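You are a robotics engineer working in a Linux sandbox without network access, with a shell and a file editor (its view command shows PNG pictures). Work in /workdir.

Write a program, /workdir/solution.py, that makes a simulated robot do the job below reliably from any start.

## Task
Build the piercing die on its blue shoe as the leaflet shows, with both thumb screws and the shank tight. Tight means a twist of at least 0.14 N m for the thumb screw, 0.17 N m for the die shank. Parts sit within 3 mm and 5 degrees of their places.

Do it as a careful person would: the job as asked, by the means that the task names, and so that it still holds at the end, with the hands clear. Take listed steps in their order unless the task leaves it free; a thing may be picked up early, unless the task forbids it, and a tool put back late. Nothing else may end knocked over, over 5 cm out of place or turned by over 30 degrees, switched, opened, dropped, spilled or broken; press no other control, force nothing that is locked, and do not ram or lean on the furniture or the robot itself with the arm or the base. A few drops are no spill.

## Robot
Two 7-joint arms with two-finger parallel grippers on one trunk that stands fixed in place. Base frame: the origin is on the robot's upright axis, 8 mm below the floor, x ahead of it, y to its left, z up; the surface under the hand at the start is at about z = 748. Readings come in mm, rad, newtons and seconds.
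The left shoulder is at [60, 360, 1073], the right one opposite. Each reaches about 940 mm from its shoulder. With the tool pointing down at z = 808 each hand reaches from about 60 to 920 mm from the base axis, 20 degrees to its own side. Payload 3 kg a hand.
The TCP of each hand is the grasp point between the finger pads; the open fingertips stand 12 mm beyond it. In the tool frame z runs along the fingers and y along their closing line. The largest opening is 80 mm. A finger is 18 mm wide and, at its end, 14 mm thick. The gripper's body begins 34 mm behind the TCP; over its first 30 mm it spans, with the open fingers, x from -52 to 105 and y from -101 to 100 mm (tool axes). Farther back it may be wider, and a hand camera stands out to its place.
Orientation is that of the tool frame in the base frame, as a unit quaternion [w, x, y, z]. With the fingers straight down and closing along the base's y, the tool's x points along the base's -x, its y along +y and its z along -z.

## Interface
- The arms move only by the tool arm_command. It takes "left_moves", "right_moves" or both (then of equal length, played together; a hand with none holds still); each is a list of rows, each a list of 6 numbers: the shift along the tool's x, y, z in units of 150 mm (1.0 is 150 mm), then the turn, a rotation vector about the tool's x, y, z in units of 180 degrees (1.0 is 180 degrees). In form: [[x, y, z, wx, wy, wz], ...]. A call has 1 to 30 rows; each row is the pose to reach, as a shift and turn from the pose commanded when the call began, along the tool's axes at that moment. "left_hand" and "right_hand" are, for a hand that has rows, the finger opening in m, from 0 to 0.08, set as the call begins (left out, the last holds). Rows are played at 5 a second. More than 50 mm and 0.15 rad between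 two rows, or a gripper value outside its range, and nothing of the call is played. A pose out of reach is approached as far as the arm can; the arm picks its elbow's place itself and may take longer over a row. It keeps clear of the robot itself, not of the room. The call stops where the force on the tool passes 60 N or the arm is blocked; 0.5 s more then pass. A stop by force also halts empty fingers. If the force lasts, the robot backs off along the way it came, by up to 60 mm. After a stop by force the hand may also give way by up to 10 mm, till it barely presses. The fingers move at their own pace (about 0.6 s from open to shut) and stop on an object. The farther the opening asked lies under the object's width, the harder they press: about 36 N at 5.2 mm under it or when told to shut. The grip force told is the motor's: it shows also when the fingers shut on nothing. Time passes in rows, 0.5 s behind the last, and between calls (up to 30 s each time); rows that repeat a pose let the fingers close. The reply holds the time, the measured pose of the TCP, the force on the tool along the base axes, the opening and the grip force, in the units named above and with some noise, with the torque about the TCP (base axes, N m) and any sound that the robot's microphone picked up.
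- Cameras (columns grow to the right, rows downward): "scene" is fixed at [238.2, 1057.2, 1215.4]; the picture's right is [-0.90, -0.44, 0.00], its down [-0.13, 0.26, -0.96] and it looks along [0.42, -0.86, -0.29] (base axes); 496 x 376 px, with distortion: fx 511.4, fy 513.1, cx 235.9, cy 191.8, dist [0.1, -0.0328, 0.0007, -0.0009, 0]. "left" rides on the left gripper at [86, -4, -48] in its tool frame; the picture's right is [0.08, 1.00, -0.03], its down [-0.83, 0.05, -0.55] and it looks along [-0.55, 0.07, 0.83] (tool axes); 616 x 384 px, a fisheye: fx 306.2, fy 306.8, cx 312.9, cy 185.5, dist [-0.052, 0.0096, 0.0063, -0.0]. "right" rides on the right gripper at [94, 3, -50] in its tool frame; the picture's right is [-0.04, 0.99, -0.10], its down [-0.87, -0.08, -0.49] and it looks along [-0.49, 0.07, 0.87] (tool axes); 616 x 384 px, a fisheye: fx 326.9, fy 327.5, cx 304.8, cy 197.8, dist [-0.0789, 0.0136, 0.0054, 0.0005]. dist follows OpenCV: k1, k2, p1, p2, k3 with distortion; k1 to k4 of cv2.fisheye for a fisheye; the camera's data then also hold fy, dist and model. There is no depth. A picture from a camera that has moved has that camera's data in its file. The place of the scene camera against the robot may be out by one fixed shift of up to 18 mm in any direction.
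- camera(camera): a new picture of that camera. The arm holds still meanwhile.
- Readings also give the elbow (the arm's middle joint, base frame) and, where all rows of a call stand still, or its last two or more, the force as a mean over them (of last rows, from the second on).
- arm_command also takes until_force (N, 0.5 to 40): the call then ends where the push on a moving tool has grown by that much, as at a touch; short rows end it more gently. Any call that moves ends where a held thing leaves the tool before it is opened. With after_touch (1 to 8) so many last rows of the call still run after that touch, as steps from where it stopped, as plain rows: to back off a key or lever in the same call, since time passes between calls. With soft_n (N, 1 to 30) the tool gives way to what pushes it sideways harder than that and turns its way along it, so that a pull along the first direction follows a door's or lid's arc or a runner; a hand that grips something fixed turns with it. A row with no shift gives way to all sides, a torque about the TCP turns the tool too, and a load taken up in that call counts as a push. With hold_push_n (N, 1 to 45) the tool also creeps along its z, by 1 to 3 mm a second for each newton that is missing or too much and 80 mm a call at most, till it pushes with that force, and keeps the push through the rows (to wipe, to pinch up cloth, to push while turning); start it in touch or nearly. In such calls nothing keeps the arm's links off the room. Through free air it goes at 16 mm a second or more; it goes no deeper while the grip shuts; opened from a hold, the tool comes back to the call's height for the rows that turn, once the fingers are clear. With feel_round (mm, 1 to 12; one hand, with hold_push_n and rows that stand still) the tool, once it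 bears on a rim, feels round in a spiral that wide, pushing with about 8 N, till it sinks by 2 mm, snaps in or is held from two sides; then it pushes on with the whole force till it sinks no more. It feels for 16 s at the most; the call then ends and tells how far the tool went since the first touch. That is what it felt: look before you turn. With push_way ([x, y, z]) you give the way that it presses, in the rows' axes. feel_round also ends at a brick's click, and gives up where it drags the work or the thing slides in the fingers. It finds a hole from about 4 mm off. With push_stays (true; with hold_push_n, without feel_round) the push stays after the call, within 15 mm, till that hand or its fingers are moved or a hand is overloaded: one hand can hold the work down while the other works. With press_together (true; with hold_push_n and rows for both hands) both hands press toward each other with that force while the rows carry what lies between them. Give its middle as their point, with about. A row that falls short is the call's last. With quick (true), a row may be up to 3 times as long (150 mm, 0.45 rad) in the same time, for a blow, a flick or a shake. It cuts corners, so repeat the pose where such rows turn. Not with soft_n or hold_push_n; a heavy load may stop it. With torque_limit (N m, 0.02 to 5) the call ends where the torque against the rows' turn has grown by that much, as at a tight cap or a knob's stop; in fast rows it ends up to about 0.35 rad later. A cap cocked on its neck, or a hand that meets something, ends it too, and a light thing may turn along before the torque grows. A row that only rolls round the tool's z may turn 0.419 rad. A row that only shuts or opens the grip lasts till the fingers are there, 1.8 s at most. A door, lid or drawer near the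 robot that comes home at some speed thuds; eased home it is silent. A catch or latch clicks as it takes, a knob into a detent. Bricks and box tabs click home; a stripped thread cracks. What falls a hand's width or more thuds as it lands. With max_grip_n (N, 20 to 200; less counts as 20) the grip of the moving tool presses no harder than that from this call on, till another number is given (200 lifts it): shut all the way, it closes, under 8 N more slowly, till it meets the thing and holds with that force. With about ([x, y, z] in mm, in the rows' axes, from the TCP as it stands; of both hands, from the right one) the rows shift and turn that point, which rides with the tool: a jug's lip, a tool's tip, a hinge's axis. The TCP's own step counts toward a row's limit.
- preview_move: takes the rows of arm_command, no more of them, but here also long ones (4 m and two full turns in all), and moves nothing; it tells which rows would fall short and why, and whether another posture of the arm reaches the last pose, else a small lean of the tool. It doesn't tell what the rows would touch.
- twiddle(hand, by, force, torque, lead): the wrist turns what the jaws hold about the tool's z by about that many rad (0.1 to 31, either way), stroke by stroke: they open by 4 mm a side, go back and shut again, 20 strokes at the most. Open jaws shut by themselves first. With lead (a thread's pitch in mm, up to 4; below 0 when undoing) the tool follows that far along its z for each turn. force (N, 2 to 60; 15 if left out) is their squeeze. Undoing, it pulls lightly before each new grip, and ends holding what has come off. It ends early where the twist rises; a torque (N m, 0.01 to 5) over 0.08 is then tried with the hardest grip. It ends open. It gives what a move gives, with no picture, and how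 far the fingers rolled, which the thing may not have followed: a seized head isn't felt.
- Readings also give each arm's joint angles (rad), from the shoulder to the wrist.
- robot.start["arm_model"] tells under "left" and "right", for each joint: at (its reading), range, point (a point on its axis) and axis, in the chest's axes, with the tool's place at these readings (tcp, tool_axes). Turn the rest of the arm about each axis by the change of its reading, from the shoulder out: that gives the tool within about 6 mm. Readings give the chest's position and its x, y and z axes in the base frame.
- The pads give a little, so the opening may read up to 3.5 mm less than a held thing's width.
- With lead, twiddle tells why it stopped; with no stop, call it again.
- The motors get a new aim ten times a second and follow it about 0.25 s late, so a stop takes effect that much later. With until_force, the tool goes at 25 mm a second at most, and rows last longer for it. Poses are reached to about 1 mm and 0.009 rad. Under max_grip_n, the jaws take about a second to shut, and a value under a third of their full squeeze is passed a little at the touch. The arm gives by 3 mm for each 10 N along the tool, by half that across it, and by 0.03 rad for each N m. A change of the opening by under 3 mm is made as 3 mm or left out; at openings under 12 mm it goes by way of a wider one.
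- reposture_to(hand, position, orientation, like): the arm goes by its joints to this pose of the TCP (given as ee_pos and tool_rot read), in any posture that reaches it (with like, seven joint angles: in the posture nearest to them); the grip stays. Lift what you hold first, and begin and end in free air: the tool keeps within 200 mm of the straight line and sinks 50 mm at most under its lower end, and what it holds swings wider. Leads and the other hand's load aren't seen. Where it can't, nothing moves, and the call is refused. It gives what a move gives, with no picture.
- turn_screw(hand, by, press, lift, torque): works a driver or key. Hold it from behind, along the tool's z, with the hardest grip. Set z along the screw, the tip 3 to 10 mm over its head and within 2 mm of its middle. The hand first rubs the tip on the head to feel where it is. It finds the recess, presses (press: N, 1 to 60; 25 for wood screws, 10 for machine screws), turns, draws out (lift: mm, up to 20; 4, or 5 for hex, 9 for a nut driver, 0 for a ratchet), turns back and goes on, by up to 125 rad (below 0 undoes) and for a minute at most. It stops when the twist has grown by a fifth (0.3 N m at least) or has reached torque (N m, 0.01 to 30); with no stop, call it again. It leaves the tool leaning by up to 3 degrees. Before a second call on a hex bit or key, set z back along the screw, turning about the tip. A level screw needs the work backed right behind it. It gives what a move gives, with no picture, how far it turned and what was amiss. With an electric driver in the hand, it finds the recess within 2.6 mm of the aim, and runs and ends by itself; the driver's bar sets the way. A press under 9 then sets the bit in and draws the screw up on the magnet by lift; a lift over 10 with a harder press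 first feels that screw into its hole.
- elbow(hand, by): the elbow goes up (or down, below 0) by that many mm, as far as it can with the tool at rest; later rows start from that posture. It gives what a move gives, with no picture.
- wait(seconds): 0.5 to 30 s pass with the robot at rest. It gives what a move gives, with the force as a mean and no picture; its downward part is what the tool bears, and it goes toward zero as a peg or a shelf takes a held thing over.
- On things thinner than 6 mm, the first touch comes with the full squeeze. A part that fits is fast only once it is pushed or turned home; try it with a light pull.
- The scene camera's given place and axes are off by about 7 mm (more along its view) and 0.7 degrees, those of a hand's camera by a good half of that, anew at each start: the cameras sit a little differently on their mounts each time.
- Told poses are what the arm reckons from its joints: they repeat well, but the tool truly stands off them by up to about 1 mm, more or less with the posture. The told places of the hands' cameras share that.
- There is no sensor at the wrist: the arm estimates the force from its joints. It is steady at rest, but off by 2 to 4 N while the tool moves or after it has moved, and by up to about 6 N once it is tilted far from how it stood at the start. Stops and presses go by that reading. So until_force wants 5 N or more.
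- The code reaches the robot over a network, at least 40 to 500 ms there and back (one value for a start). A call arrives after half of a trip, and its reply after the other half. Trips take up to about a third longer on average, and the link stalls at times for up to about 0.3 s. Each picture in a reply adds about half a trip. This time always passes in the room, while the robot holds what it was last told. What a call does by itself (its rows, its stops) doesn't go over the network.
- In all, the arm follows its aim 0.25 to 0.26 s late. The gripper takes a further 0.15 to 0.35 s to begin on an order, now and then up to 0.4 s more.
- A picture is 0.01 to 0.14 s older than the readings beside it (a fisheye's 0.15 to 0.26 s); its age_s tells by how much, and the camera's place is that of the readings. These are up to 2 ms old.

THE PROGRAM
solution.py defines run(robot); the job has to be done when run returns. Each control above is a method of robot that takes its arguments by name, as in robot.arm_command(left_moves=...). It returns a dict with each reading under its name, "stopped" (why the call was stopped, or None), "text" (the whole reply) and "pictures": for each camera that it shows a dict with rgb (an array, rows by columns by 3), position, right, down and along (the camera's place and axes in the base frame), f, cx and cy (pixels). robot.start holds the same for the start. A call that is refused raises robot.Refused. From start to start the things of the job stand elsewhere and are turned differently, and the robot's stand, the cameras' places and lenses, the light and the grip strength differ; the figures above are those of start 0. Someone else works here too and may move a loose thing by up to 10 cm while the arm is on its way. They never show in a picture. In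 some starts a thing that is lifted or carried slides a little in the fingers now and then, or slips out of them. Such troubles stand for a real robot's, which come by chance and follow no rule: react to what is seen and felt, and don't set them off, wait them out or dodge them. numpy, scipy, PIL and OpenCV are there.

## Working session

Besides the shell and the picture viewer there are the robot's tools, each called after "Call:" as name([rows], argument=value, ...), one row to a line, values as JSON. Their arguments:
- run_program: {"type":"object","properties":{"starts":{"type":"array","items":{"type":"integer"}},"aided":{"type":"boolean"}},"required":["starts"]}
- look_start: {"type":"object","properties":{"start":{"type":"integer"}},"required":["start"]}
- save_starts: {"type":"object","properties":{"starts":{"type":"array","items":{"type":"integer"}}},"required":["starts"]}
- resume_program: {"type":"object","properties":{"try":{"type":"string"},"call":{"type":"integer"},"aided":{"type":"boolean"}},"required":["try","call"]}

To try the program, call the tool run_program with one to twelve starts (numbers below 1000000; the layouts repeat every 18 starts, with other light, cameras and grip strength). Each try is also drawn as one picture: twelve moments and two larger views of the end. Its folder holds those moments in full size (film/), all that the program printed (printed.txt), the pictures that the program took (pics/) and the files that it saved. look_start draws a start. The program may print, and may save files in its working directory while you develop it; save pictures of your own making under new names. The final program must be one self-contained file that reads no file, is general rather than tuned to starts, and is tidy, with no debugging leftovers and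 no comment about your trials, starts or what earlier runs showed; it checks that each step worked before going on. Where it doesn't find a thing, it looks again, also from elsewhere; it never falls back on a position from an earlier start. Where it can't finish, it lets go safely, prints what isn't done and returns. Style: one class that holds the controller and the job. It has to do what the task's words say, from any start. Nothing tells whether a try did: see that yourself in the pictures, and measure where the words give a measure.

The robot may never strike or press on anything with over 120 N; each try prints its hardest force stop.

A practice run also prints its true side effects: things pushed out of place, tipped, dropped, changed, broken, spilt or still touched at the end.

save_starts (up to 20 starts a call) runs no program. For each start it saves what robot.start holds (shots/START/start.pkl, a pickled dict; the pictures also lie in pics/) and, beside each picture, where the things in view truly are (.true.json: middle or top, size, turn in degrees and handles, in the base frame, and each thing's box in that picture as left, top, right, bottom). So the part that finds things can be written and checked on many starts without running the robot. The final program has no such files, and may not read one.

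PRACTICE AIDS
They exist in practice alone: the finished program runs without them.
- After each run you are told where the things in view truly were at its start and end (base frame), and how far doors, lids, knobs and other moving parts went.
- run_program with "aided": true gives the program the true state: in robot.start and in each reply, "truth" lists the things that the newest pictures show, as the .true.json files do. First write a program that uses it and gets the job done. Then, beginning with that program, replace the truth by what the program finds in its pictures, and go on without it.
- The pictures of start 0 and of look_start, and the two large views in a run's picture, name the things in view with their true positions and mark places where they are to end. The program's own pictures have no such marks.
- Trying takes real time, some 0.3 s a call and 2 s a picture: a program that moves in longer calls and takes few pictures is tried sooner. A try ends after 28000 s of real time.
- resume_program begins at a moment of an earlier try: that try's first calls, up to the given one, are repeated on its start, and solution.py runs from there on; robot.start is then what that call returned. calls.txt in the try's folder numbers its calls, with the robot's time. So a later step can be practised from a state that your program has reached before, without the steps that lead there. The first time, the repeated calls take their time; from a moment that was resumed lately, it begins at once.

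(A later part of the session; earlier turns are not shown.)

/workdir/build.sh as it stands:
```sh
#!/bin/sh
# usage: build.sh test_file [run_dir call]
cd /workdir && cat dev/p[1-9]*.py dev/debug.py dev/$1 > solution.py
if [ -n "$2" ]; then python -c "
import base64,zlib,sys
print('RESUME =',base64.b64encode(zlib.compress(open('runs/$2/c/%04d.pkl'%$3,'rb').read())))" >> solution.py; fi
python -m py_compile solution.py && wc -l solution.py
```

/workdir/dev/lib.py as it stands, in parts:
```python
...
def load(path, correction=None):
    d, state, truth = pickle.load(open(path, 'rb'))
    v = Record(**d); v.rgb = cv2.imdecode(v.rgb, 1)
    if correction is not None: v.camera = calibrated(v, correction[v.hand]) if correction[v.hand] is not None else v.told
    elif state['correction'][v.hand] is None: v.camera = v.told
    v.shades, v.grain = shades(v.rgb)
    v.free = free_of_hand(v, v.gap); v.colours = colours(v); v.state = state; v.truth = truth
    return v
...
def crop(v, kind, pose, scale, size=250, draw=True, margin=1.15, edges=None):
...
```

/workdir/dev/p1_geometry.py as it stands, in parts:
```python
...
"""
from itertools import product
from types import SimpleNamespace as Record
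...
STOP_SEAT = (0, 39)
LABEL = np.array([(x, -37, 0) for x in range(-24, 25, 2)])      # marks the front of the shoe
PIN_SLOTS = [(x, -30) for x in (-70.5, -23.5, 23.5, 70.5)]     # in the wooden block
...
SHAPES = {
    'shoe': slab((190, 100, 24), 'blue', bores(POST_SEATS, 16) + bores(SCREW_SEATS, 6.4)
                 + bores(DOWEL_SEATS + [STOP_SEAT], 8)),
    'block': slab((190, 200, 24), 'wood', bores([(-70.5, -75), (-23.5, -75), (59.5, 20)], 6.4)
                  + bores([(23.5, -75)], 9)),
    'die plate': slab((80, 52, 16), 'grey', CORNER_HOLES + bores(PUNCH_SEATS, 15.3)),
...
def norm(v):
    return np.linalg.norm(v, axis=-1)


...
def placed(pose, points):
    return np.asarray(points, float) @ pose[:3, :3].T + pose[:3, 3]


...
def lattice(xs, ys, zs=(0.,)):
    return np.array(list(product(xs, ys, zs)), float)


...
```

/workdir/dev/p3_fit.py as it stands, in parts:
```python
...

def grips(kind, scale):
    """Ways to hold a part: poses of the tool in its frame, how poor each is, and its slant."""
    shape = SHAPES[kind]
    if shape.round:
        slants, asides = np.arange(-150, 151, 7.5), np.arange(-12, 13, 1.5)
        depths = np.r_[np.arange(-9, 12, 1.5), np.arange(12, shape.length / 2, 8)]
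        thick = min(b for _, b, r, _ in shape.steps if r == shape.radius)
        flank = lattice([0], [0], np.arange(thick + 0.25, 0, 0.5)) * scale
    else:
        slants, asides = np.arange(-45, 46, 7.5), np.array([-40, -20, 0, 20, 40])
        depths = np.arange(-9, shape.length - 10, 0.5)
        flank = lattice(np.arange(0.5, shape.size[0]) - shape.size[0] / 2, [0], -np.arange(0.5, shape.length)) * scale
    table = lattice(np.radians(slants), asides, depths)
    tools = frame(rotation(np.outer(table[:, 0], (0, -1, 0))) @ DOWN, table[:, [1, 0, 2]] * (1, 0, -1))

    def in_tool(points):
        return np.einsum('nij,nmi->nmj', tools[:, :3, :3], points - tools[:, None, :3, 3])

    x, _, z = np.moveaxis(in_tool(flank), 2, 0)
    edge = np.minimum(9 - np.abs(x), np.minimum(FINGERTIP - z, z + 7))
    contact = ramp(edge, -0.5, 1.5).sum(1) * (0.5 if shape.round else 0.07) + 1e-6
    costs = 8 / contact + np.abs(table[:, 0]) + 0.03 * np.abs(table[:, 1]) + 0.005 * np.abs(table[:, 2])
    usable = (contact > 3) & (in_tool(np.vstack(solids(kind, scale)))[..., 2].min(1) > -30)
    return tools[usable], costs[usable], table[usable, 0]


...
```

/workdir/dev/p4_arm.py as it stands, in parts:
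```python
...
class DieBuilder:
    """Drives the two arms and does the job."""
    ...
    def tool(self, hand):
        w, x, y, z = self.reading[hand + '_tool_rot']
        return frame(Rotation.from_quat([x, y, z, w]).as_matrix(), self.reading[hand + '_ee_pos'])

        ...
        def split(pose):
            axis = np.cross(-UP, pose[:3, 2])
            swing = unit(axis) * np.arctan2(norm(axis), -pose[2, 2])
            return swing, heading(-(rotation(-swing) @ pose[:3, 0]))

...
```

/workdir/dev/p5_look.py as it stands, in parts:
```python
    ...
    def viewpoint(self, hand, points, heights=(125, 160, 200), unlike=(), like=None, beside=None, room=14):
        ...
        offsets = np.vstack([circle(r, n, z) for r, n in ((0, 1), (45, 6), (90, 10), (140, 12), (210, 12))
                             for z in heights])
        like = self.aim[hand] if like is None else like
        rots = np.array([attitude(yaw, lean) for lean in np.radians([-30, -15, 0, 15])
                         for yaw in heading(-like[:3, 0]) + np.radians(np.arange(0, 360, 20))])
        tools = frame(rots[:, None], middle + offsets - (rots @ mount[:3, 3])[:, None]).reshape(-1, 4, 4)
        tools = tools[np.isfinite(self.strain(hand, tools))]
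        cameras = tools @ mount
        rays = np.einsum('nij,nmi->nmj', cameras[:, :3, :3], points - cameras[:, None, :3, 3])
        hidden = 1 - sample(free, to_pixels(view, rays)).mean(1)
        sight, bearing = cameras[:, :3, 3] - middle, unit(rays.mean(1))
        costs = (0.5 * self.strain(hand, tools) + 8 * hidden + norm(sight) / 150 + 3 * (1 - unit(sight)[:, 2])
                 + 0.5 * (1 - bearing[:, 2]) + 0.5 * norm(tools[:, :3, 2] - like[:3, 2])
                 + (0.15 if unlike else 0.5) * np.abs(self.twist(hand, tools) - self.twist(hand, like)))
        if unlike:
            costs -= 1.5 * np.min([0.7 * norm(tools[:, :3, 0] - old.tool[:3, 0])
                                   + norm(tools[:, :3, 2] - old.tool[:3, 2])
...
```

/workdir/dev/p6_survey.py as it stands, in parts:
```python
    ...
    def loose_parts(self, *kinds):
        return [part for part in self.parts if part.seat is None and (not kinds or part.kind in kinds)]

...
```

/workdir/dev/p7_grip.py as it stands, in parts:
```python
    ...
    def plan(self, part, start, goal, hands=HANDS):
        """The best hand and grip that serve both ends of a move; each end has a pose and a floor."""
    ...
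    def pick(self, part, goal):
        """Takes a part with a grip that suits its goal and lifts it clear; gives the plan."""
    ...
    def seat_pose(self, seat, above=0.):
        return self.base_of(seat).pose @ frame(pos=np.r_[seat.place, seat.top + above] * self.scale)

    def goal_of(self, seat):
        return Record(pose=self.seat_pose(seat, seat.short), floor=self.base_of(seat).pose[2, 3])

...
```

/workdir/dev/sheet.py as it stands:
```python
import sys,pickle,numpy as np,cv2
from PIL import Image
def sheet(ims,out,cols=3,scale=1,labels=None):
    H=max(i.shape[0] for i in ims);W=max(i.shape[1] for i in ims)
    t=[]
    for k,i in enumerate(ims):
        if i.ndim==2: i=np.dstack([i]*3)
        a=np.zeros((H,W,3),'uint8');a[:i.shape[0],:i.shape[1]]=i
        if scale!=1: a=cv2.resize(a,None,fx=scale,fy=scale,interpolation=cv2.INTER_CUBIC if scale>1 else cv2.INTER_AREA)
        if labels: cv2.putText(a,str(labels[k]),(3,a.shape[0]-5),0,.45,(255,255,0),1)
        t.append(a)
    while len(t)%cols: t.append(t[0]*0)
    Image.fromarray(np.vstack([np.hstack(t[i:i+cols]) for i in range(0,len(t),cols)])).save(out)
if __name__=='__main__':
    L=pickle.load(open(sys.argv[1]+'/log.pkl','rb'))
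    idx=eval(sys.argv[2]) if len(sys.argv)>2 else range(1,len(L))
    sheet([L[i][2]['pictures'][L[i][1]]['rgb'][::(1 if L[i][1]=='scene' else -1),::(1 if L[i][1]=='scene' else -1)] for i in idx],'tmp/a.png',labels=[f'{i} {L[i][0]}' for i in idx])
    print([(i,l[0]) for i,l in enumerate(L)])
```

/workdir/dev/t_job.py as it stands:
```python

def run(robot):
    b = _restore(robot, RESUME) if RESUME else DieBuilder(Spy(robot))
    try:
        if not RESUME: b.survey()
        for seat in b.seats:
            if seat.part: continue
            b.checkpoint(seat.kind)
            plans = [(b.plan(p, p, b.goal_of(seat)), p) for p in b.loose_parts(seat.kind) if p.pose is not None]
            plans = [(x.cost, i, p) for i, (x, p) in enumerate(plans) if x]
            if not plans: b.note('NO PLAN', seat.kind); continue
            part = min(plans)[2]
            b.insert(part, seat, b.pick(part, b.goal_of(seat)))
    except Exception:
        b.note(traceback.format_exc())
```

```bash
cd /workdir; sed -i 's/(x, -37, 0) for x/(x, -42, 0) for x/; s/return np.array(list(product(xs, ys, zs)), float)/return np.array(list(product(xs, ys, zs)), float).reshape(-1, 3)/' dev/p1_geometry.py
cat >> dev/lib.py <<'EOF'
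def restore(d, n=None, verbose=False):
    files = sorted(glob.glob(f'{d}/c/*.pkl'))
    n, state = pickle.load(open(files[0] if n is None else f'{d}/c/{n:04d}.pkl', 'rb'))
    b = DieBuilder.__new__(DieBuilder); vars(b).update(state); b.note = print if verbose else (lambda *a: None)
    b.latest = {}
    for f in sorted(glob.glob(d + '/v/*.pkl'))[:5:4]:
        v = load(f, b.correction); b.latest[v.hand] = v
    return b
EOF
cat > tmp/t5.py <<'EOF'
exec(open('/workdir/dev/lib.py').read())
import time, cProfile, pstats
b=restore(sys.argv[1])
def go():
  for seat in b.seats:
    t=time.time()
    plans=[(b.plan(p,p,b.goal_of(seat)),p) for p in b.loose_parts(seat.kind) if p.pose is not None]
    x,part=min(plans,key=lambda a:a[0].cost if a[0] else 99)
    if x:
        g=np.linalg.inv(x.pick)@part.pose
        print(seat.kind,round(time.time()-t,1),x.hand,round(x.cost,2),'top in tool',g[:3,3],'lean',np.degrees(np.arccos(-x.pick[2,2].clip(-1,1))).round(),np.degrees(np.arccos(-x.place[2,2].clip(-1,1))).round(),'cam',x.pick[:3,0],x.place[:3,0])
    else: print(seat.kind,round(time.time()-t,1),None)
    part.seat,seat.part,part.pose=seat,part,b.seat_pose(seat)
cProfile.run('go()','tmp/prof'); pstats.Stats('tmp/prof').sort_stats('tottime').print_stats(5)
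EOF
python tmp/t5.py runs/015_start181 | grep -v '^$'
```

```text
dowel 1.3 right 0.65 top in tool [-0.59  0.   -4.46] lean 8.0 8.0 cam [-0.59 -0.8  -0.13] [-0.61 -0.78 -0.13]
dowel 0.7 right 0.78 top in tool [ 0.59  0.   -4.46] lean 8.0 8.0 cam [ 0.99 -0.11  0.13] [-0.61 -0.78  0.13]
die plate 0.4 right 1.09 top in tool [-0.77  0.    1.85] lean 22.0 23.0 cam [ 0.78 -0.5   0.38] [ 0.04 -0.92  0.38]
button 1.0 right 1.43 top in tool [0. 0. 6.] lean 0.0 0.0 cam [-0.5  -0.87  0.  ] [ 0.38 -0.93  0.  ]
button 0.3 right 1.44 top in tool [0. 0. 6.] lean 0.0 0.0 cam [-0.94 -0.34  0.  ] [ 0.38 -0.93  0.  ]
stop pin 1.0 right 0.85 top in tool [ 2.19  0.   -6.34] lean 8.0 8.0 cam [-0.17 -0.98 -0.13] [-0.99 -0.04 -0.13]
stripper 0.2 right 0.9 top in tool [-0.  -0.   4.5] lean 0.0 0.0 cam [-0.68 -0.74  0.  ] [ 0.04 -1.    0.  ]
screw 0.6 right 1.72 top in tool [-7.42 -0.    3.18] lean 45.0 45.0 cam [ 0.13 -0.7   0.71] [-0.6  -0.38 -0.71]
screw 0.4 right 2.05 top in tool [ 2.3  -0.    5.54] lean 23.0 68.0 cam [-0.62 -0.68 -0.38] [ 0.26 -0.28  0.92]
post 1.3 right 0.45 top in tool [-0.  -0.  -7.5] lean 0.0 0.0 cam [-0.28 -0.96  0.  ] [-0.47 -0.88  0.  ]
post 0.6 right 0.58 top in tool [-0.98 -0.   -7.44] lean 8.0 8.0 cam [-0.28 -0.95 -0.13] [-0.61 -0.78 -0.13]
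spring 2.7 right 0.8 top in tool [-0.  -0.  -4.5] lean 0.0 0.0 cam [-0.64 -0.77  0.  ] [-0.47 -0.88  0.  ]
spring 1.2 right 0.8 top in tool [ 0.  -0.  -4.5] lean 0.0 0.0 cam [-0.77 -0.64  0.  ] [-0.61 -0.79  0.  ]
punch plate 0.6 right 0.91 top in tool [0.  0.  0.5] lean 0.0 0.0 cam [-0.48 -0.88  0.  ] [ 0.04 -1.    0.  ]
punch 0.4 right 2.03 top in tool [0.  0.  4.5] lean 0.0 0.0 cam [-0.28 -0.96  0.  ] [-0.61 -0.79  0.  ]
punch 0.2 right 2.03 top in tool [-0.   0.   4.5] lean 0.0 0.0 cam [-0.28 -0.96  0.  ] [-0.61 -0.79  0.  ]
top plate 0.4 right 0.69 top in tool [0.  0.  2.5] lean 0.0 0.0 cam [-0.6 -0.8  0. ] [ 0.04 -1.    0.  ]
shank 0.6 right 2.85 top in tool [-12.     0.     1.53] lean 23.0 68.0 cam [ 0.32 -0.87  0.38] [-0.35 -0.14 -0.92]
Tue Jan  5 00:24:09 2027    tmp/prof
         2001098 function calls (1999666 primitive calls) in 13.886 seconds
   Ordered by: internal time
   List reduced from 200 to 5 due to restriction <5>
   ncalls  tottime  percall  cumtime  percall filename:lineno(function)
       48    5.292    0.110    5.292    0.110 {built-in method numpy._core._multiarray_umath.c_einsum}
    19394    2.586    0.000    2.589    0.000 <string>:563(plan_distance)
     9697    1.946    0.000    5.870    0.001 <string>:711(clearance)
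    51254    0.612    0.000    0.612    0.000 {method 'reduce' of 'numpy.ufunc' objects}
       24    0.524    0.022   13.863    0.578 <string>:1062(plan)
```

```bash
cd /workdir; python - <<'EOF'
s=open('dev/p3_fit.py').read()
s=s.replace("return np.einsum('nij,nmi->nmj', tools[:, :3, :3], points - tools[:, None, :3, 3])","return (points - tools[:, None, :3, 3]) @ tools[:, :3, :3]")
s=s.replace("def grips(kind, scale):","@cache\ndef grips(kind, scale):")
s=s.replace("""    costs = 8 / contact + np.abs(table[:, 0]) + 0.03 * np.abs(table[:, 1]) + 0.005 * np.abs(table[:, 2])""","""    slant, aside, depth = np.abs(table.T)
    costs = 8 / contact + 0.7 * np.sqrt(slant) + slant ** 2 + 0.03 * aside + 0.005 * depth""")
open('dev/p3_fit.py','w').write(s)
s=open('dev/p5_look.py').read()
s=s.replace("np.einsum('nij,nmi->nmj', cameras[:, :3, :3], points - cameras[:, None, :3, 3])","(points - cameras[:, None, :3, 3]) @ cameras[:, :3, :3]")
open('dev/p5_look.py','w').write(s)
s=open('dev/p1_geometry.py').read()
s=s.replace("from itertools import product","from functools import cache\nfrom itertools import product")
open('dev/p1_geometry.py','w').write(s)
EOF
cat > lg <<'EOF'
#!/bin/sh
# lg [n] : tail of the logs of the newest run(s)
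cd /workdir; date; p=$(ls runs | tail -1 | cut -d_ -f1)
for d in runs/${p}_*; do echo "== $d"; grep -v " cand \| fixture\| found \|~~~\|\^^^${2:+\\|$2}" $d/log.txt | sed 's/ r[0-9]*\]/]/; s/  */ /g; s/np.float64//g' | cut -c1-170 | tail -${1:-60}; done
EOF
chmod +x lg; ./build.sh t_job.py 015_start181 52
```

```text
1316 solution.py
```

Call:
resume_program(try="015_start181", call=52, aided=true)

```text
start 181: the program ran to its end; ended at 1023 s after 549 calls; force stops 0; side effects: pd shank is still touched; picture: runs/016_start181/film.png
truly, at the start (base frame, mm): dowel pin middle [693.0, 12.0, 753.0], turned 164.0 degrees; guide post middle [747.0, 32.0, 789.0], turned 11.0 degrees; dowel pin middle [681.0, -30.0, 753.0], turned -98.0 degrees; guide post middle [733.0, -17.0, 789.0], turned 0.0 degrees; die plate middle [850.0, -179.0, 738.0], turned 147.0 degrees; die button middle [628.0, 136.0, 738.0], turned 67.0 degrees; die button middle [634.0, -167.0, 738.0], turned -4.0 degrees; stripper plate middle [586.0, -283.0, 735.0], turned 47.0 degrees; lift spring middle [671.0, -387.0, 760.0], turned -88.0 degrees; lift spring middle [822.0, -297.0, 760.0], turned -89.0 degrees; punch plate middle [791.0, -408.0, 737.0], turned 61.0 degrees; headed punch middle [705.0, 54.0, 755.0], turned -94.0 degrees; headed punch middle [668.0, -72.0, 755.0], turned 7.0 degrees; top plate middle [586.0, -547.0, 736.0], turned -127.0 degrees; stop pin middle [602.0, 120.0, 748.0], turned 174.0 degrees; thumb screw middle [501.0, -271.0, 740.0], turned 48.0 degrees
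truly, at the end (base frame, mm): dowel pin middle [736.0, -271.0, 760.0], turned 36.0 degrees; guide post middle [722.0, -300.0, 789.0], turned -9.0 degrees; dowel pin middle [704.0, -218.0, 762.0], turned 162.0 degrees; guide post middle [718.0, -189.0, 789.0], turned -12.0 degrees; die plate middle [720.0, -245.0, 760.0], turned 92.0 degrees; die button middle [719.0, -236.0, 760.0], turned 126.0 degrees; die button middle [720.0, -253.0, 765.0], turned 87.0 degrees; stripper plate middle [720.0, -244.0, 774.0], turned 92.0 degrees; lift spring middle [723.0, -300.0, 782.0], turned -85.0 degrees; lift spring middle [718.0, -189.0, 782.0], turned -77.0 degrees; punch plate middle [720.0, -244.0, 818.0], turned 92.0 degrees; headed punch middle [720.0, -253.0, 803.0], turned -116.0 degrees; headed punch middle [720.0, -235.0, 803.0], turned -15.0 degrees; top plate middle [721.0, -245.0, 830.0], turned -88.0 degrees; stop pin middle [756.0, -243.0, 759.0], turned 97.0 degrees; thumb screw middle [706.0, -272.0, 776.0], turned -147.0 degrees
```

```bash
cd /workdir; ./lg 110
```

```text
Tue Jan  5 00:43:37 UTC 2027
== runs/016_start181
[425 t730] stage 100.017 [ 0.05 0.25 100.38] [-1.8 0.2 -1.4]
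[426 t731] stage 94.017 [-0.15 0.35 93.88] [-2. 0.1 -1.6]
[429 t742] touch spring left 6.084 of 91.017 limit 6 [0.05 0.25 6.08] [-1.6 -0.1 -1.8]
[436 t751] slab shoe 0.982 [ 720.52 -244.47 751.33] [ 0.29 -0.24 -0.61] 2.172
[436 t751] SEATED spring 0.862 [ 0.15 -0.21 1.92] [(91.66673498819603), (60.666734988196026)]
[436 t751] CHECKPOINT spring
[440 t759] confirm spring 0.837 [0.88 0.76] [ 671.06 -387.02 786.55] [-0.02 0.06 -0.29]
[440 t759] plan spring right 0.801 [ 0. -0. -4.5] [ 0. 0. -1.] [ 0. 0. -1.]
[442 t763] confirm spring 0.807 [0.86 0.76 0.76] [ 671.02 -386.95 786.76] [-0.04 0.07 0.2 ]
[444 t766] stage 19.500 [ 0.68 0.46 19.74] [-1.6 -0.1 -0.4]
[445 t768] stage 2.500 [ 0.08 -0.24 2.94] [-1.1 0.1 -0.3]
[446 t769] stage 0 [ 0.08 -0.34 -0.56] [-0.3 -0.3 0. ]
[447 t770] grip 24.900 25.076 [-0.18 -0. -5.06] [-0.4 -0.3 0. ]
[448 t772] lifted 24.900 [ 0.1 0. -3.7]
[452 t780] slab shoe 0.903 [ 719.89 -244.42 752.73] [-0.63 0.04 1.39] 2.202
[454 t784] slab shoe 0.918 [ 719.83 -244.33 752.47] [-0.06 0.09 -0.25] 2.201
[454 t784] in hand spring 0.906 53 [-5.01 0.66 -0.02] [-0.05 0.06 -0. ] foot [-4.94 0.71 -0.02]
[455 t785] stage 100.017 [ 0.29 0.46 100.44] [-0.7 -1.5 -0.7]
[456 t786] stage 94.017 [-0.51 0.26 94.14] [-0.6 -0.9 -1.3]
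[459 t797] touch spring left 5.543 of 91.017 limit 6 [-0.11 0.36 5.54] [-1. 0.6 -1.6]
[466 t807] slab shoe 0.876 [ 720.15 -244.34 752.12] [ 0.32 -0.01 -0.35] 2.193
[466 t807] SEATED spring 0.885 [ 0.32 -0.03 4.36] [(90.88012985133616), (59.880129851336164)]
[466 t807] CHECKPOINT punch plate
[470 t814] confirm punch plate 0.982 [0.96 0.97] [ 790.99 -407.54 743.36] [ 0.01 -0.01 -0.03]
[470 t814] plan punch plate right 0.966 [0. 0. 0.] [ 0. 0. -1.] [ 0. 0. -1.]
[472 t817] confirm punch plate 0.989 [0.96 0.98 0.98] [ 790.97 -407.52 743.24] [-0.02 0.02 -0.13]
[474 t820] stage 15.000 [-0.27 -0.38 15.36] [-1.4 0.1 -1.7]
[475 t822] stage 2.500 [0.63 0.02 2.36] [-1.1 0.5 -1.2]
[476 t823] stage 0 [ 0.23 0.22 -0.34] [-0.7 0.9 -1.3]
[477 t825] grip 40.800 40.865 [ 0.3 0. -0.34] [-2. 2.5 1. ]
[478 t827] lifted 40.800 [-2. 1. -6.1]
[482 t834] slab shoe 0.897 [ 719.98 -244.4 752.34] [-0.16 -0.06 0.22] 2.116
[484 t837] slab shoe 0.915 [ 720. -244.58 752.4 ] [ 0.02 -0.17 0.05] 2.162
[484 t837] in hand punch plate 1.000 68 [-0.07 0.11 0.23] [0.03 0.4 0.33] foot [0.03 0.1 0.22]
[485 t839] stage 40.577 [ 0.39 0.09 40.3 ] [-1. -0.1 -6.3]
[486 t840] stage 34.577 [ 0.09 -0.21 35.5 ] [-1. 0.3 -6.9]
[488 t845] touch punch plate left -0.103 of 31.577 limit -6 [ 0.21 0.21 -0.1 ] [-0.9 0.3 -3.8]
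[489 t846] pushed -0.104 [ 0.33 0.33 -0.1 ] [-1.8 -0.2 5.3]
[496 t856] slab shoe 0.991 [ 719.33 -244.07 748.65] [-0.67 0.5 -3.74] 2.044
[496 t856] SEATED punch plate 0.969 [ 0.88 -0.35 3.25] [(18.348266719187677), (32.34826671918768), (76.34826671918768)]
[496 t856] CHECKPOINT punch
[500 t863] confirm punch 0.918 [0.92 0.85] [668.45 -71.79 775.99] [ 1.47 0.61 -2.26]
[500 t863] plan punch right 2.026 [-0. -0. 4.5] [ 0. 0. -1.] [ 0. 0. -1.]
[502 t865] confirm punch 0.860 [0.92 0.85 0.75] [668.49 -71.81 775.96] [ 0.03 -0.02 -0.02]
[504 t868] stage 10.500 [0.13 0.19 9.94] [-0.6 -0.3 -1.5]
[505 t870] stage 2.500 [-0.17 -0.11 3.04] [-0.6 -1. -0.8]
[506 t871] stage 0 [-0.17 -0.11 0.24] [-0.7 -0.4 -1.2]
[507 t872] grip 8.700 10.216 [-0.15 -0. 4.74] [-0.7 -0.3 -1.2]
[508 t874] lifted 8.700 [ 0.4 -0.9 -2.7]
[512 t880] slab punch plate 0.980 [ 720.71 -244.11 825.38] [ 1.38 -0.03 4.28] 1.821
[514 t883] slab punch plate 0.944 [ 720.59 -244.42 825.08] [-0.12 -0.31 -0.3 ] 1.763
[514 t883] in hand punch 0.744 43 [-1.52 0.09 -0.04] [ 0. 0.03 -0. ] foot [-1.5 0.09 -0.04]
[515 t884] stage 51.722 [ 0.08 0.32 51.29] [ 0. -0.5 -0.4]
[516 t886] stage 45.722 [-0.02 -0.38 45.79] [-1. -0.2 -0.4]
[518 t890] touch punch left 8.688 of 42.722 limit 8.764 [-0.72 -0.18 8.69] [-1.4 -0.3 -0.3]
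[525 t899] slab punch plate 0.951 [ 720.25 -244.41 824.5 ] [-0.34 0.01 -0.58] 1.796
[525 t899] SEATED punch 1.000 [-0.04 -0.01 0.19] [(-57.500811192744436), (0.4991888072555639)]
[525 t899] CHECKPOINT punch
[529 t906] confirm punch 0.833 [0.77 0.84] [705.25 53.72 776.34] [ 1.39 0.46 -1.91]
[529 t906] plan punch right 2.026 [0. 0. 4.5] [ 0. 0. -1.] [ 0. 0. -1.]
[531 t910] confirm punch 0.819 [0.74 0.84 0.79] [705.22 53.72 776.15] [-0.04 -0. -0.18]
[533 t913] stage 10.500 [-0.21 0.39 10.25] [-1.1 -0.1 -0.7]
[534 t914] stage 2.500 [ 0.09 -0.71 2.15] [-0.5 0.1 -1. ]
[535 t916] stage 0 [-0.31 0.39 0.15] [-0.7 0.2 -1. ]
[536 t917] grip 9.000 10.216 [0.29 0. 4.65] [-0.8 0.3 -0.9]
[537 t918] lifted 9.000 [-0.5 0.5 -2. ]
[541 t925] slab punch plate 0.967 [ 720.24 -244.56 825.14] [-0.02 -0.15 0.64] 1.814
[543 t928] slab punch plate 0.977 [ 720.28 -244.55 825.04] [ 0.04 0.01 -0.1 ] 1.844
[543 t928] in hand punch 0.787 47 [-0.09 -0.04 0.01] [ 0.94 -0.96 0. ] foot [-0.8 -0.74 -0. ]
[544 t930] stage 51.722 [ 0.23 -0.52 52.21] [-0.2 0.5 0. ]
[545 t931] stage 45.722 [ 0.03 0.18 45.11] [ 0.2 -0.2 -0.1]
[547 t936] touch punch left 8.912 of 42.722 limit 8.911 [-0.17 0.28 8.91] [-0.5 -0.3 0.2]
[554 t945] slab punch plate 0.942 [ 720.22 -244.33 824.6 ] [-0.05 0.22 -0.44] 1.809
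[554 t945] SEATED punch 0.984 [ 0. -0.01 0.12] [(-51.60441173002141), (0.39558826997858887)]
[554 t945] CHECKPOINT top plate
[558 t952] confirm top plate 1.000 [0.98 0.98] [ 585.99 -547.48 741.32] [-0. -0.01 0.01]
[558 t952] plan top plate right 0.653 [0. 0. 2.] [ 0. 0. -1.] [ 0. 0. -1.]
[560 t955] confirm top plate 1.000 [0.98 0.98 0.97] [ 585.92 -547.48 741.15] [-0.07 0. -0.16]
[562 t958] stage 13.000 [-0.22 -0.62 12.75] [-0.4 0.7 -0.7]
[563 t960] stage 2.500 [0.08 0.59 2.35] [-0.6 0.1 -0.5]
[564 t961] stage 0 [ 0.28 -0.61 0.35] [-0.7 -0.1 -0.3]
[565 t962] grip 40.800 40.865 [-0.32 0. 2.35] [-0.7 0.7 -0.4]
[566 t964] lifted 40.800 [ 0.7 0.5 -5.3]
[570 t972] slab punch plate 1.000 [ 720.3 -244.55 824.46] [ 0.08 -0.22 -0.15] 1.839
[572 t974] slab punch plate 0.956 [ 720.29 -244.51 824.46] [-0.01 0.04 0. ] 1.800
[572 t974] in hand top plate 0.983 60 [-0.63 0.42 0.07] [ 0.65 -0.17 0.12] foot [-0.66 0.3 0.07]
[573 t976] stage 27.575 [-0.46 -0.5 27.55] [-1.3 0.4 -4.1]
[574 t977] stage 21.575 [ 0.54 -0.1 22.05] [-1.3 0. -4.8]
[576 t980] touch top plate left 0.347 of 18.575 limit 0.128 [ 0.54 -0.26 0.35] [-0.4 -0.4 -3.8]
[583 t990] slab shoe 1.000 [ 720.12 -244.48 752.18] [-0.17 0.03 0.17] 2.147
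[583 t990] SEATED top plate 0.840 [ 0.78 -0.28 -0.07] [(-57.62582740036726), (-43.62582740036726), (0.3741725996327432), (11.374172599632743)]
[583 t990] CHECKPOINT shank
[587 t997] confirm shank 0.823 [0.83 0.8 ] [584.27 -98.68 742.38] [-0.07 -0.02 -0. ]
[587 t997] plan shank right 3.785 [-12.81 0. -0.43] [ 0.14 -0.36 -0.92] [ 0.9 0.19 -0.38]
[589 t1000] confirm shank 0.787 [0.83 0.79 0.71] [584.16 -98.76 742.22] [-0.11 -0.07 -0.16]
[591 t1003] stage 24.640 [ 0.61 -0.15 25.38] [-0.4 -0.5 -1.2]
[592 t1005] stage 2.500 [-0.59 0.45 1.98] [-0.1 -0.4 -0.4]
[593 t1006] stage 0 [ 0.31 -0.35 0.58] [ 0. -0.6 -0.6]
[594 t1008] grip 22.200 23.219 [-13.44 0. -0.07] [-0.1 -0.7 -0.5]
[595 t1009] lifted 22.200 [ 0.1 -0.1 -2.1]
[599 t1017] slab top plate 0.971 [ 721.12 -244.77 835.66] [ 1. -0.29 -0.11] 2.018
[601 t1023] Traceback (most recent call last):
 File "solution.py", line 1313, in run
 b.insert(part, seat, b.pick(part, b.goal_of(seat)))
 File "solution.py", line 1221, in insert
 self.reach(hand, shifted(plan.place, home() + (travel + 20) * UP - placed(plan.place, foot())))
 File "solution.py", line 834, in reach
 raise Failure(f'the {hand} arm does not reach {goal[:3, 3].round()}')
<run_path>.Failure: the right arm does not reach [ 716. -246. 896.]
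```

```bash
cd /workdir; ./lg 400 "stage\|confirm\|slab\|lifted" | head -92 | cut -c1-140; tail -2 runs/016_start181/trace.txt | cut -c1-400
```

```text
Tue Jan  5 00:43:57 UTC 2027
== runs/016_start181
[54 t105] CHECKPOINT dowel
[60 t122] plan dowel right 0.735 [ 1.5 0. -1.5] [ 0. 0. -1.] [ 0. 0. -1.]
[67 t131] grip 6.300 7.430 [ 1.76 0. -2.05] [-2. 0.3 -0.1]
[74 t145] in hand dowel 0.935 31 [ 0.67 -0.05 0.05] [ 0.01 0.07 -0. ] foot [ 0.71 -0.06 0.05]
[78 t149] touch dowel left 11.924 of 13.002 limit -6 [ 0.51 -0.21 11.92] [-1.6 0. -0.4]
[79 t162] felt 7.810 [ 0.76 -2.64 7.81] [-1.9 -0.8 -0.2]
[80 t163] pushed 7.813 [ 0.7 -2.67 7.81] [-2. -0.8 -0.7]
[81 t166] pressed 15 7.718 [ 0.77 -2.67 7.72] [-8.3 -2.1 13.5]
[82 t168] pressed 30 4.021 [ 1.01 -2.61 4.02] [-15.4 -4.1 28.4]
[83 t168] in hand dowel 0.333 30 [0.03 0.21 0.01] [-0.01 0.02 0. ] foot [0.05 0.22 0.01]
[91 t180] SEATED dowel 0.905 [0.43 0.09 3.6 ] [(29.115901025764742)]
[91 t180] CHECKPOINT dowel
[95 t188] plan dowel right 0.953 [ 0.2 0. -1.49] [ 0.13 -0.01 -0.99] [-0.08 -0.1 -0.99]
[102 t198] grip 6.300 7.430 [ 0.86 0. -0.84] [-0.7 0.4 -0.9]
[109 t212] in hand dowel 1.000 27 [-0.23 0.07 -0.06] [-0.02 -0.18 -0. ] foot [-0.35 0.08 -0.07]
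[113 t218] touch dowel left 1.929 of 13.002 limit -6 [-0.01 -0.41 1.93] [-1.7 1.2 -1.6]
[114 t219] pushed 1.829 [-0.01 -0.41 1.83] [-1.7 1. -1.8]
[115 t222] pressed 15 1.830 [ 0.12 -0.35 1.83] [-10.9 -0.5 15.9]
[116 t224] pressed 30 1.629 [ 1.19 -0.21 1.63] [-15.5 -1.3 29.1]
[117 t224] in hand dowel 0.111 27 [-0.01 -0.05 -0. ] [ 0.01 -0.01 0. ] foot [-0.01 -0.05 -0. ]
[125 t236] SEATED dowel 0.927 [ 0.07 -0.09 1.48] [(26.558680523600515)]
[125 t236] CHECKPOINT die plate
[129 t244] plan die plate right 1.275 [-0.57 -0. 1.39] [ 0.32 -0.21 -0.92] [ 0.02 -0.38 -0.92]
[136 t255] grip 48.000 48.295 [-0.57 -0. 1.38] [-1. 0.8 -0.2]
[143 t265] in hand die plate 0.988 81 [-0.41 0.01 0.17] [-0.05 -0.03 0.08] foot [-0.42 0.02 0.17]
[147 t272] touch die plate left 0.830 of 25.076 limit -0.288 [ 0.57 -0.44 0.83] [-0.9 0.3 -3.2]
[148 t275] pressed 15 0.630 [1.3 0.19 0.63] [-3.7 -1.9 10.1]
[149 t277] pressed 30 0.530 [2.98 0.71 0.53] [-8. -4. 27.2]
[150 t277] in hand die plate 0.951 81 [0.08 0.29 0.14] [-0.03 -0.04 0.03] foot [0.07 0.3 0.13]
[158 t289] SEATED die plate 0.984 [ 0.4 0.42 -0.02] [(15.165041797483696)]
[158 t289] CHECKPOINT button
[162 t298] plan button right 1.433 [0. 0. 6.] [ 0. 0. -1.] [ 0. 0. -1.]
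[169 t310] grip 12.300 13.931 [0.08 0. 6.29] [-2.2 1.5 -0.8]
[176 t320] in hand button 0.964 28 [0.12 0.14 0.13] [-0.03 -0.22 0. ] foot [0.06 0.15 0.13]
[180 t325] touch button left 15.065 of 14.860 limit 7.277 [ 0.45 0.35 15.06] [-1.2 1.3 -1.2]
[181 t329] felt 6.065 [-0.81 -0.82 6.07] [-1.2 1.6 -0.1]
[188 t338] SEATED button 0.683 [-0.04 -0.46 0.64] [(-0.08741925942581474)]
[188 t338] CHECKPOINT button
[192 t346] plan button right 1.442 [ 0. -0. 6.] [ 0. 0. -1.] [ 0. 0. -1.]
[199 t355] grip 12.300 13.931 [ 0.29 -0. 6.2 ] [-2.4 -0.4 0. ]
[206 t367] in hand button 0.920 25 [-0.16 -0.03 -0.07] [-0. -0.1 -0. ] foot [-0.18 -0.02 -0.07]
[210 t372] touch button left 14.668 of 14.860 limit 7.375 [ 1.25 1.02 14.67] [-2. 0.5 0.3]
[211 t376] felt 6.169 [-0.04 -0.04 6.17] [-2.3 0.1 0.7]
[218 t385] SEATED button 0.669 [-0.17 -0.38 0.11] [(6.093154559079153)]
[218 t385] CHECKPOINT stop pin
[222 t394] plan stop pin right 0.988 [ 2.19 0. -6.34] [ 0.02 0.13 -0.99] [ 0.13 0. -0.99]
[229 t406] grip 11.700 13.002 [ 2.22 0. -5.51] [-1.8 0.2 0.6]
[236 t420] in hand stop pin 0.903 31 [-3.83 -0.15 -0.37] [ 0.01 12.37 -0. ] foot [ 3.56 -0.16 -2.17]
[240 t426] touch stop pin left 6.376 of 16.717 limit 1.176 [ 0.1 -0.33 6.38] [-1.6 0.8 -0.5]
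[241 t427] pushed 6.376 [ 0.2 -0.33 6.38] [-6. 0. 8.7]
[248 t437] SEATED stop pin 0.597 [-0.02 -0.09 6.35] [(24.83162947723622)]
[248 t437] CHECKPOINT stripper
[252 t443] plan stripper right 0.904 [-0. 0. 4.5] [ 0. 0. -1.] [ 0. 0. -1.]
[259 t454] grip 48.000 48.295 [-0.36 0. 4.36] [-2.7 0.7 1.5]
[266 t464] in hand stripper 1.000 79 [-0.3 0.05 0.22] [-0.12 -0.17 0.31] foot [-0.33 0.07 0.22]
[270 t469] touch stripper left 7.336 of 10.216 limit -1.015 [0.34 0.06 7.34] [-2.7 0. -0.2]
[271 t471] pushed 7.236 [0.72 0.27 7.24] [-2.5 -0.4 -0.1]
[278 t480] SEATED stripper 0.731 [0.72 0.42 2.21] [(-0.018129966165929545), (14.98187003383407)]
[278 t480] CHECKPOINT screw
[282 t488] plan screw right 2.117 [-5.3 -0. 3.18] [ 0.14 -0.69 -0.71] [ 0.6 0.38 -0.71]
[289 t498] grip 18.900 20.432 [-5.19 -0. 2.76] [-0.2 -0.2 -1.3]
[296 t510] in hand screw 0.819 72 [-0.11 0.1 -0.12] [-0.15 0.07 0.12] foot [-0.07 0.26 -0.16]
[300 t517] touch screw left 4.224 of 30.649 limit 2.316 [ 0.15 -0.35 4.22] [-2.7 0.5 5.1]
[301 t518] pushed 4.226 [ 0.13 -0.27 4.23] [-3.6 0.8 8.8]
[308 t529] SEATED screw 0.838 [ 0.56 -0.43 3.77] []
[308 t529] CHECKPOINT screw
[312 t539] plan screw right 2.507 [-5.3 -0. 3.18] [ 0.48 0.52 -0.71] [ 0.59 0.39 -0.71]
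[319 t550] grip 18.900 20.432 [-4.75 -0. 3.28] [-1. 1. 0.1]
[327 t566] in hand screw 0.847 72 [-0.18 -0.23 -0.14] [-0. -0.08 0.01] foot [-0.22 -0.22 -0.09]
[331 t574] touch screw left 2.591 of 30.649 limit 1.628 [-0.6 0.05 2.59] [-1.7 -1.7 0.7]
[338 t585] SEATED screw 0.839 [-0.83 0.4 4.43] [(19.701208928051642)]
[338 t585] CHECKPOINT post
[342 t593] plan post right 0.453 [-0. -0. -7.5] [ 0. 0. -1.] [ 0. 0. -1.]
[349 t604] grip 14.100 14.860 [ 0.03 -0. -7.35] [-0.8 0.5 -0.7]
[356 t616] in hand post 0.971 105 [ 0.79 -0.02 0.01] [ 0.14 -0.12 0. ] foot [ 0.55 -0.27 0.01]
[360 t622] touch post left 1.354 of 18.575 limit -6 [ 0.29 -0.08 1.35] [-1.4 0.1 0.1]
[361 t624] pushed 1.355 [ 0.42 -0.16 1.35] [-4.3 -0.4 12.7]
[362 t626] pressed 15 1.355 [ 0.52 -0.16 1.35] [-4.5 -0.7 12.6]
[363 t629] pressed 30 1.556 [0.75 0.14 1.56] [-9.4 -2.2 27.5]
[364 t629] in hand post 0.808 104 [ 0.13 -0.06 0. ] [-0.14 -1.05 -0. ] foot [-1.88 0.21 -0.02]
[372 t641] SEATED post 0.910 [ 0.03 0.23 -0.12] [(90.80188295949756)]
[372 t641] CHECKPOINT post
[376 t648] plan post right 0.720 [-0.98 0. -7.44] [ 0.04 0.13 -0.99] [ 0.08 0.1 -0.99]
[383 t660] grip 14.100 14.860 [-0.51 0. -7.25] [-3.2 0.2 -1.2]
[390 t672] in hand post 0.925 106 [-0.03 -0.31 -0.02] [ 0.2 -0.37 -0.01] foot [-0.74 -0.69 0.07]
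[394 t678] touch post left 0.151 of 18.575 limit -6 [-0.02 0.03 0.15] [-2.6 0.1 0.5]
[395 t680] pushed 0.152 [0.1 0.01 0.15] [-6.4 -0.4 11.6]
[396 t682] pressed 15 0.054 [ 0.21 -0.08 0.05] [-7. -0.3 13.5]
[397 t685] pressed 30 0.054 [ 0.71 -0.18 0.05] [-11.3 -0.3 29.5]
[398 t685] in hand post 0.679 106 [ 0.02 0.06 -0. ] [-0.1 0.03 0.01] foot [ 0.08 0.25 -0.01]
600 arm_command {'right_moves': 15} t1022.2 [717.2, -246.1, 907.3] F[1.0, -1.3, -1.0] M[-0.14, 0.21, 0.25] gap 22.2 59.5 q7 1.236 right hand out of reach, approached as far as the arm can: row 12 (row 12: joint 2, 5 at its end (1 is at the shoulder); short by 10.0 mm and 0.017 rad)
601 arm_command {'right_moves': 6} t1023.4 [716.4, -245.4, 906.2] F[1.1, -0.3, -0.3] M[-0.05, 0.18, 0.0] gap 22.2 60.6 q7 1.234 right hand out of reach, approached as far as the arm can: row 3 (row 3: joint 2, 5 at its end (1 is at the shoulder); short by 11.0 mm and 0.017 rad)
```

View /workdir/runs/016_start181/film.png

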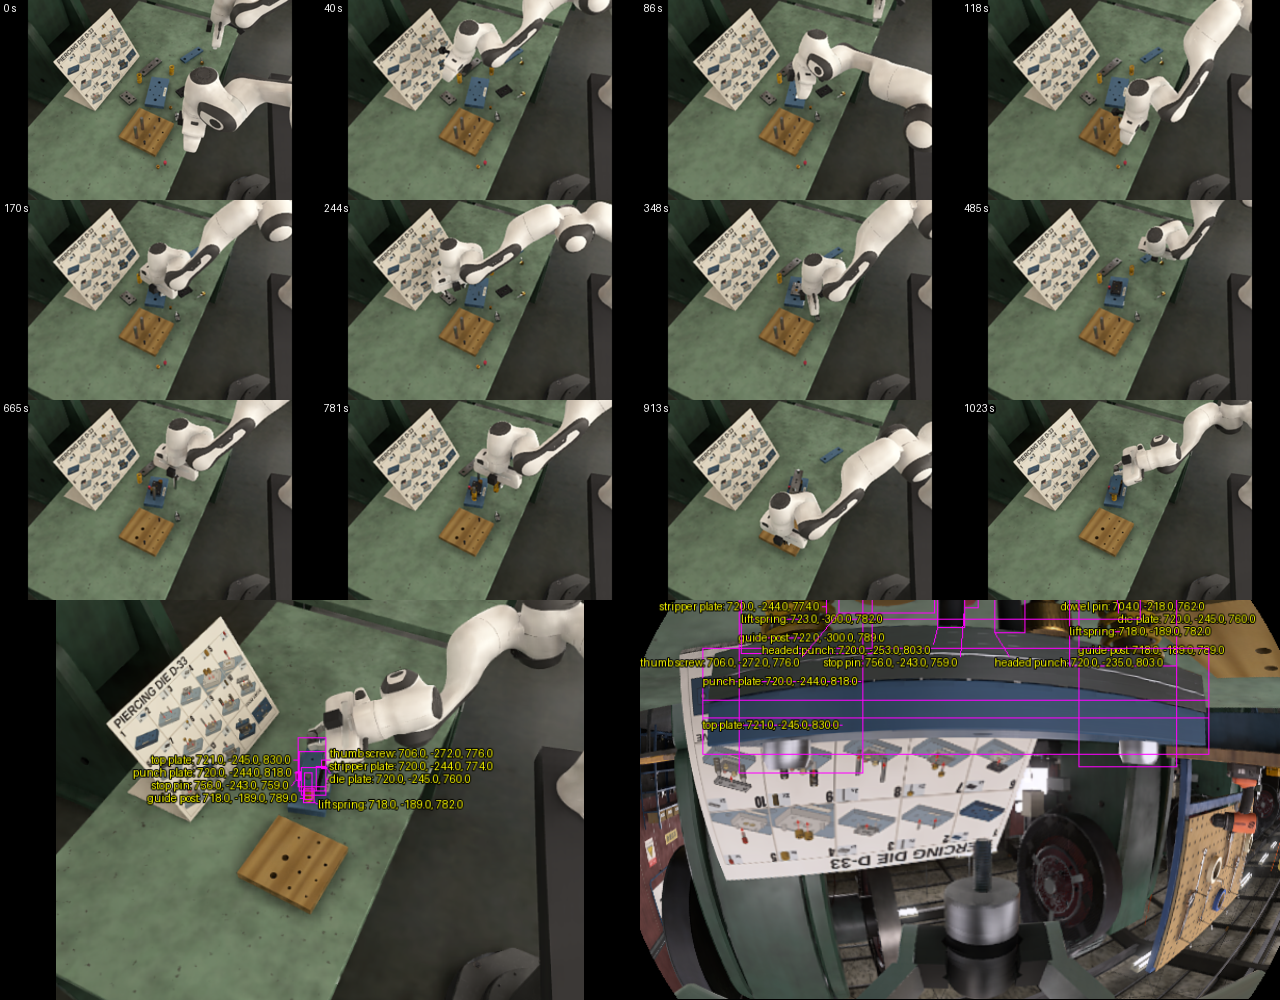

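```bash
cd /workdir; cat >> dev/lib.py <<'EOF'
def hand_truth(d):
    """per held picture: truth centre minus believed centre (tool axes), truth tilt minus believed tilt"""
    out = []
    for f in sorted(glob.glob(d + '/v/*.pkl')):
        v, st, T = pickle.load(open(f, 'rb')); part = st['held'][v['hand']]
        if part is None or not T: continue
        pose = v['tool'] @ part.grip; c = placed(pose, (0, 0, -SHAPES[part.kind].length * st['scale'] / 2))
        t = min(T, key=lambda t: norm(t['centre'] - c))
        if norm(t['centre'] - c) < 25: out.append((v['n'], part.kind, (t['centre'] - c) @ v['tool'][:3, :3], t['tilt'] - np.degrees(np.arccos(pose[2, 2].clip(-1, 1)))))
    return out
EOF
cat > tmp/t6.py <<'EOF'
exec(open('/workdir/dev/lib.py').read())
d='runs/016_start181'
ns=[int(l.split()[0][1:]) for l in open(d+'/log.txt') if 'in hand' in l]
for n,k,e,t in hand_truth(d):
    if n in ns: print(n,k,e.round(1),round(t,1),end=' | ')
ims=[];lab=[]
for n in (74,109,176,236,296,356,424,454,514,543,484,143):
    v=load(f'{d}/v/{n:04d}.pkl'); st=Record(**v.state); part=st.held[v.hand]
    ims.append(crop(v,part.kind,v.tool@part.grip,st.scale,300)); lab.append(f'{n} {part.kind}')
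sheet(ims,'tmp/a.png',4,1,lab)
EOF
python tmp/t6.py
```

```text
74 dowel [ 0.3 -0.1  1.4] -0.2 | 83 dowel [0.2 0.1 1.1] 0.4 | 109 dowel [-0.3  0.1 -0.1] -0.1 | 117 dowel [-0.  -0.3  0.3] -0.1 | 143 die plate [-0.4  0.3  0.2] -0.1 | 150 die plate [-0.5  0.4 -0.2] -0.1 | 176 button [0.1 0.6 0.6] -0.3 | 206 button [-0.3  0.2 -0.2] -0.3 | 236 stop pin [-0.2 -0.1  0.5] -0.1 | 266 stripper [0.2 0.4 0. ] -0.1 | 327 screw [-0.5 -0.4  0. ] -0.2 | 356 post [-0.6 -0.1  1.2] -0.3 | 364 post [ 0.4 -0.2  1.1] 0.6 | 390 post [ 0.5 -0.3 -0.4] 0.7 | 398 post [-0.   0.1 -0.4] 0.7 | 424 spring [-0.4  0.3 -1.6] -0.1 | 454 spring [-0.2  0.4 -2.7] -0.1 | 484 punch plate [-0.2 -0.  -0.4] -0.1 | 514 punch [-0.1  0.5 -1.1] 0.0 | 543 punch [ 0.3  0.4 -0.5] 0.8 | 572 top plate [-0.1  0.6 -0.5] -0.2 | 
```

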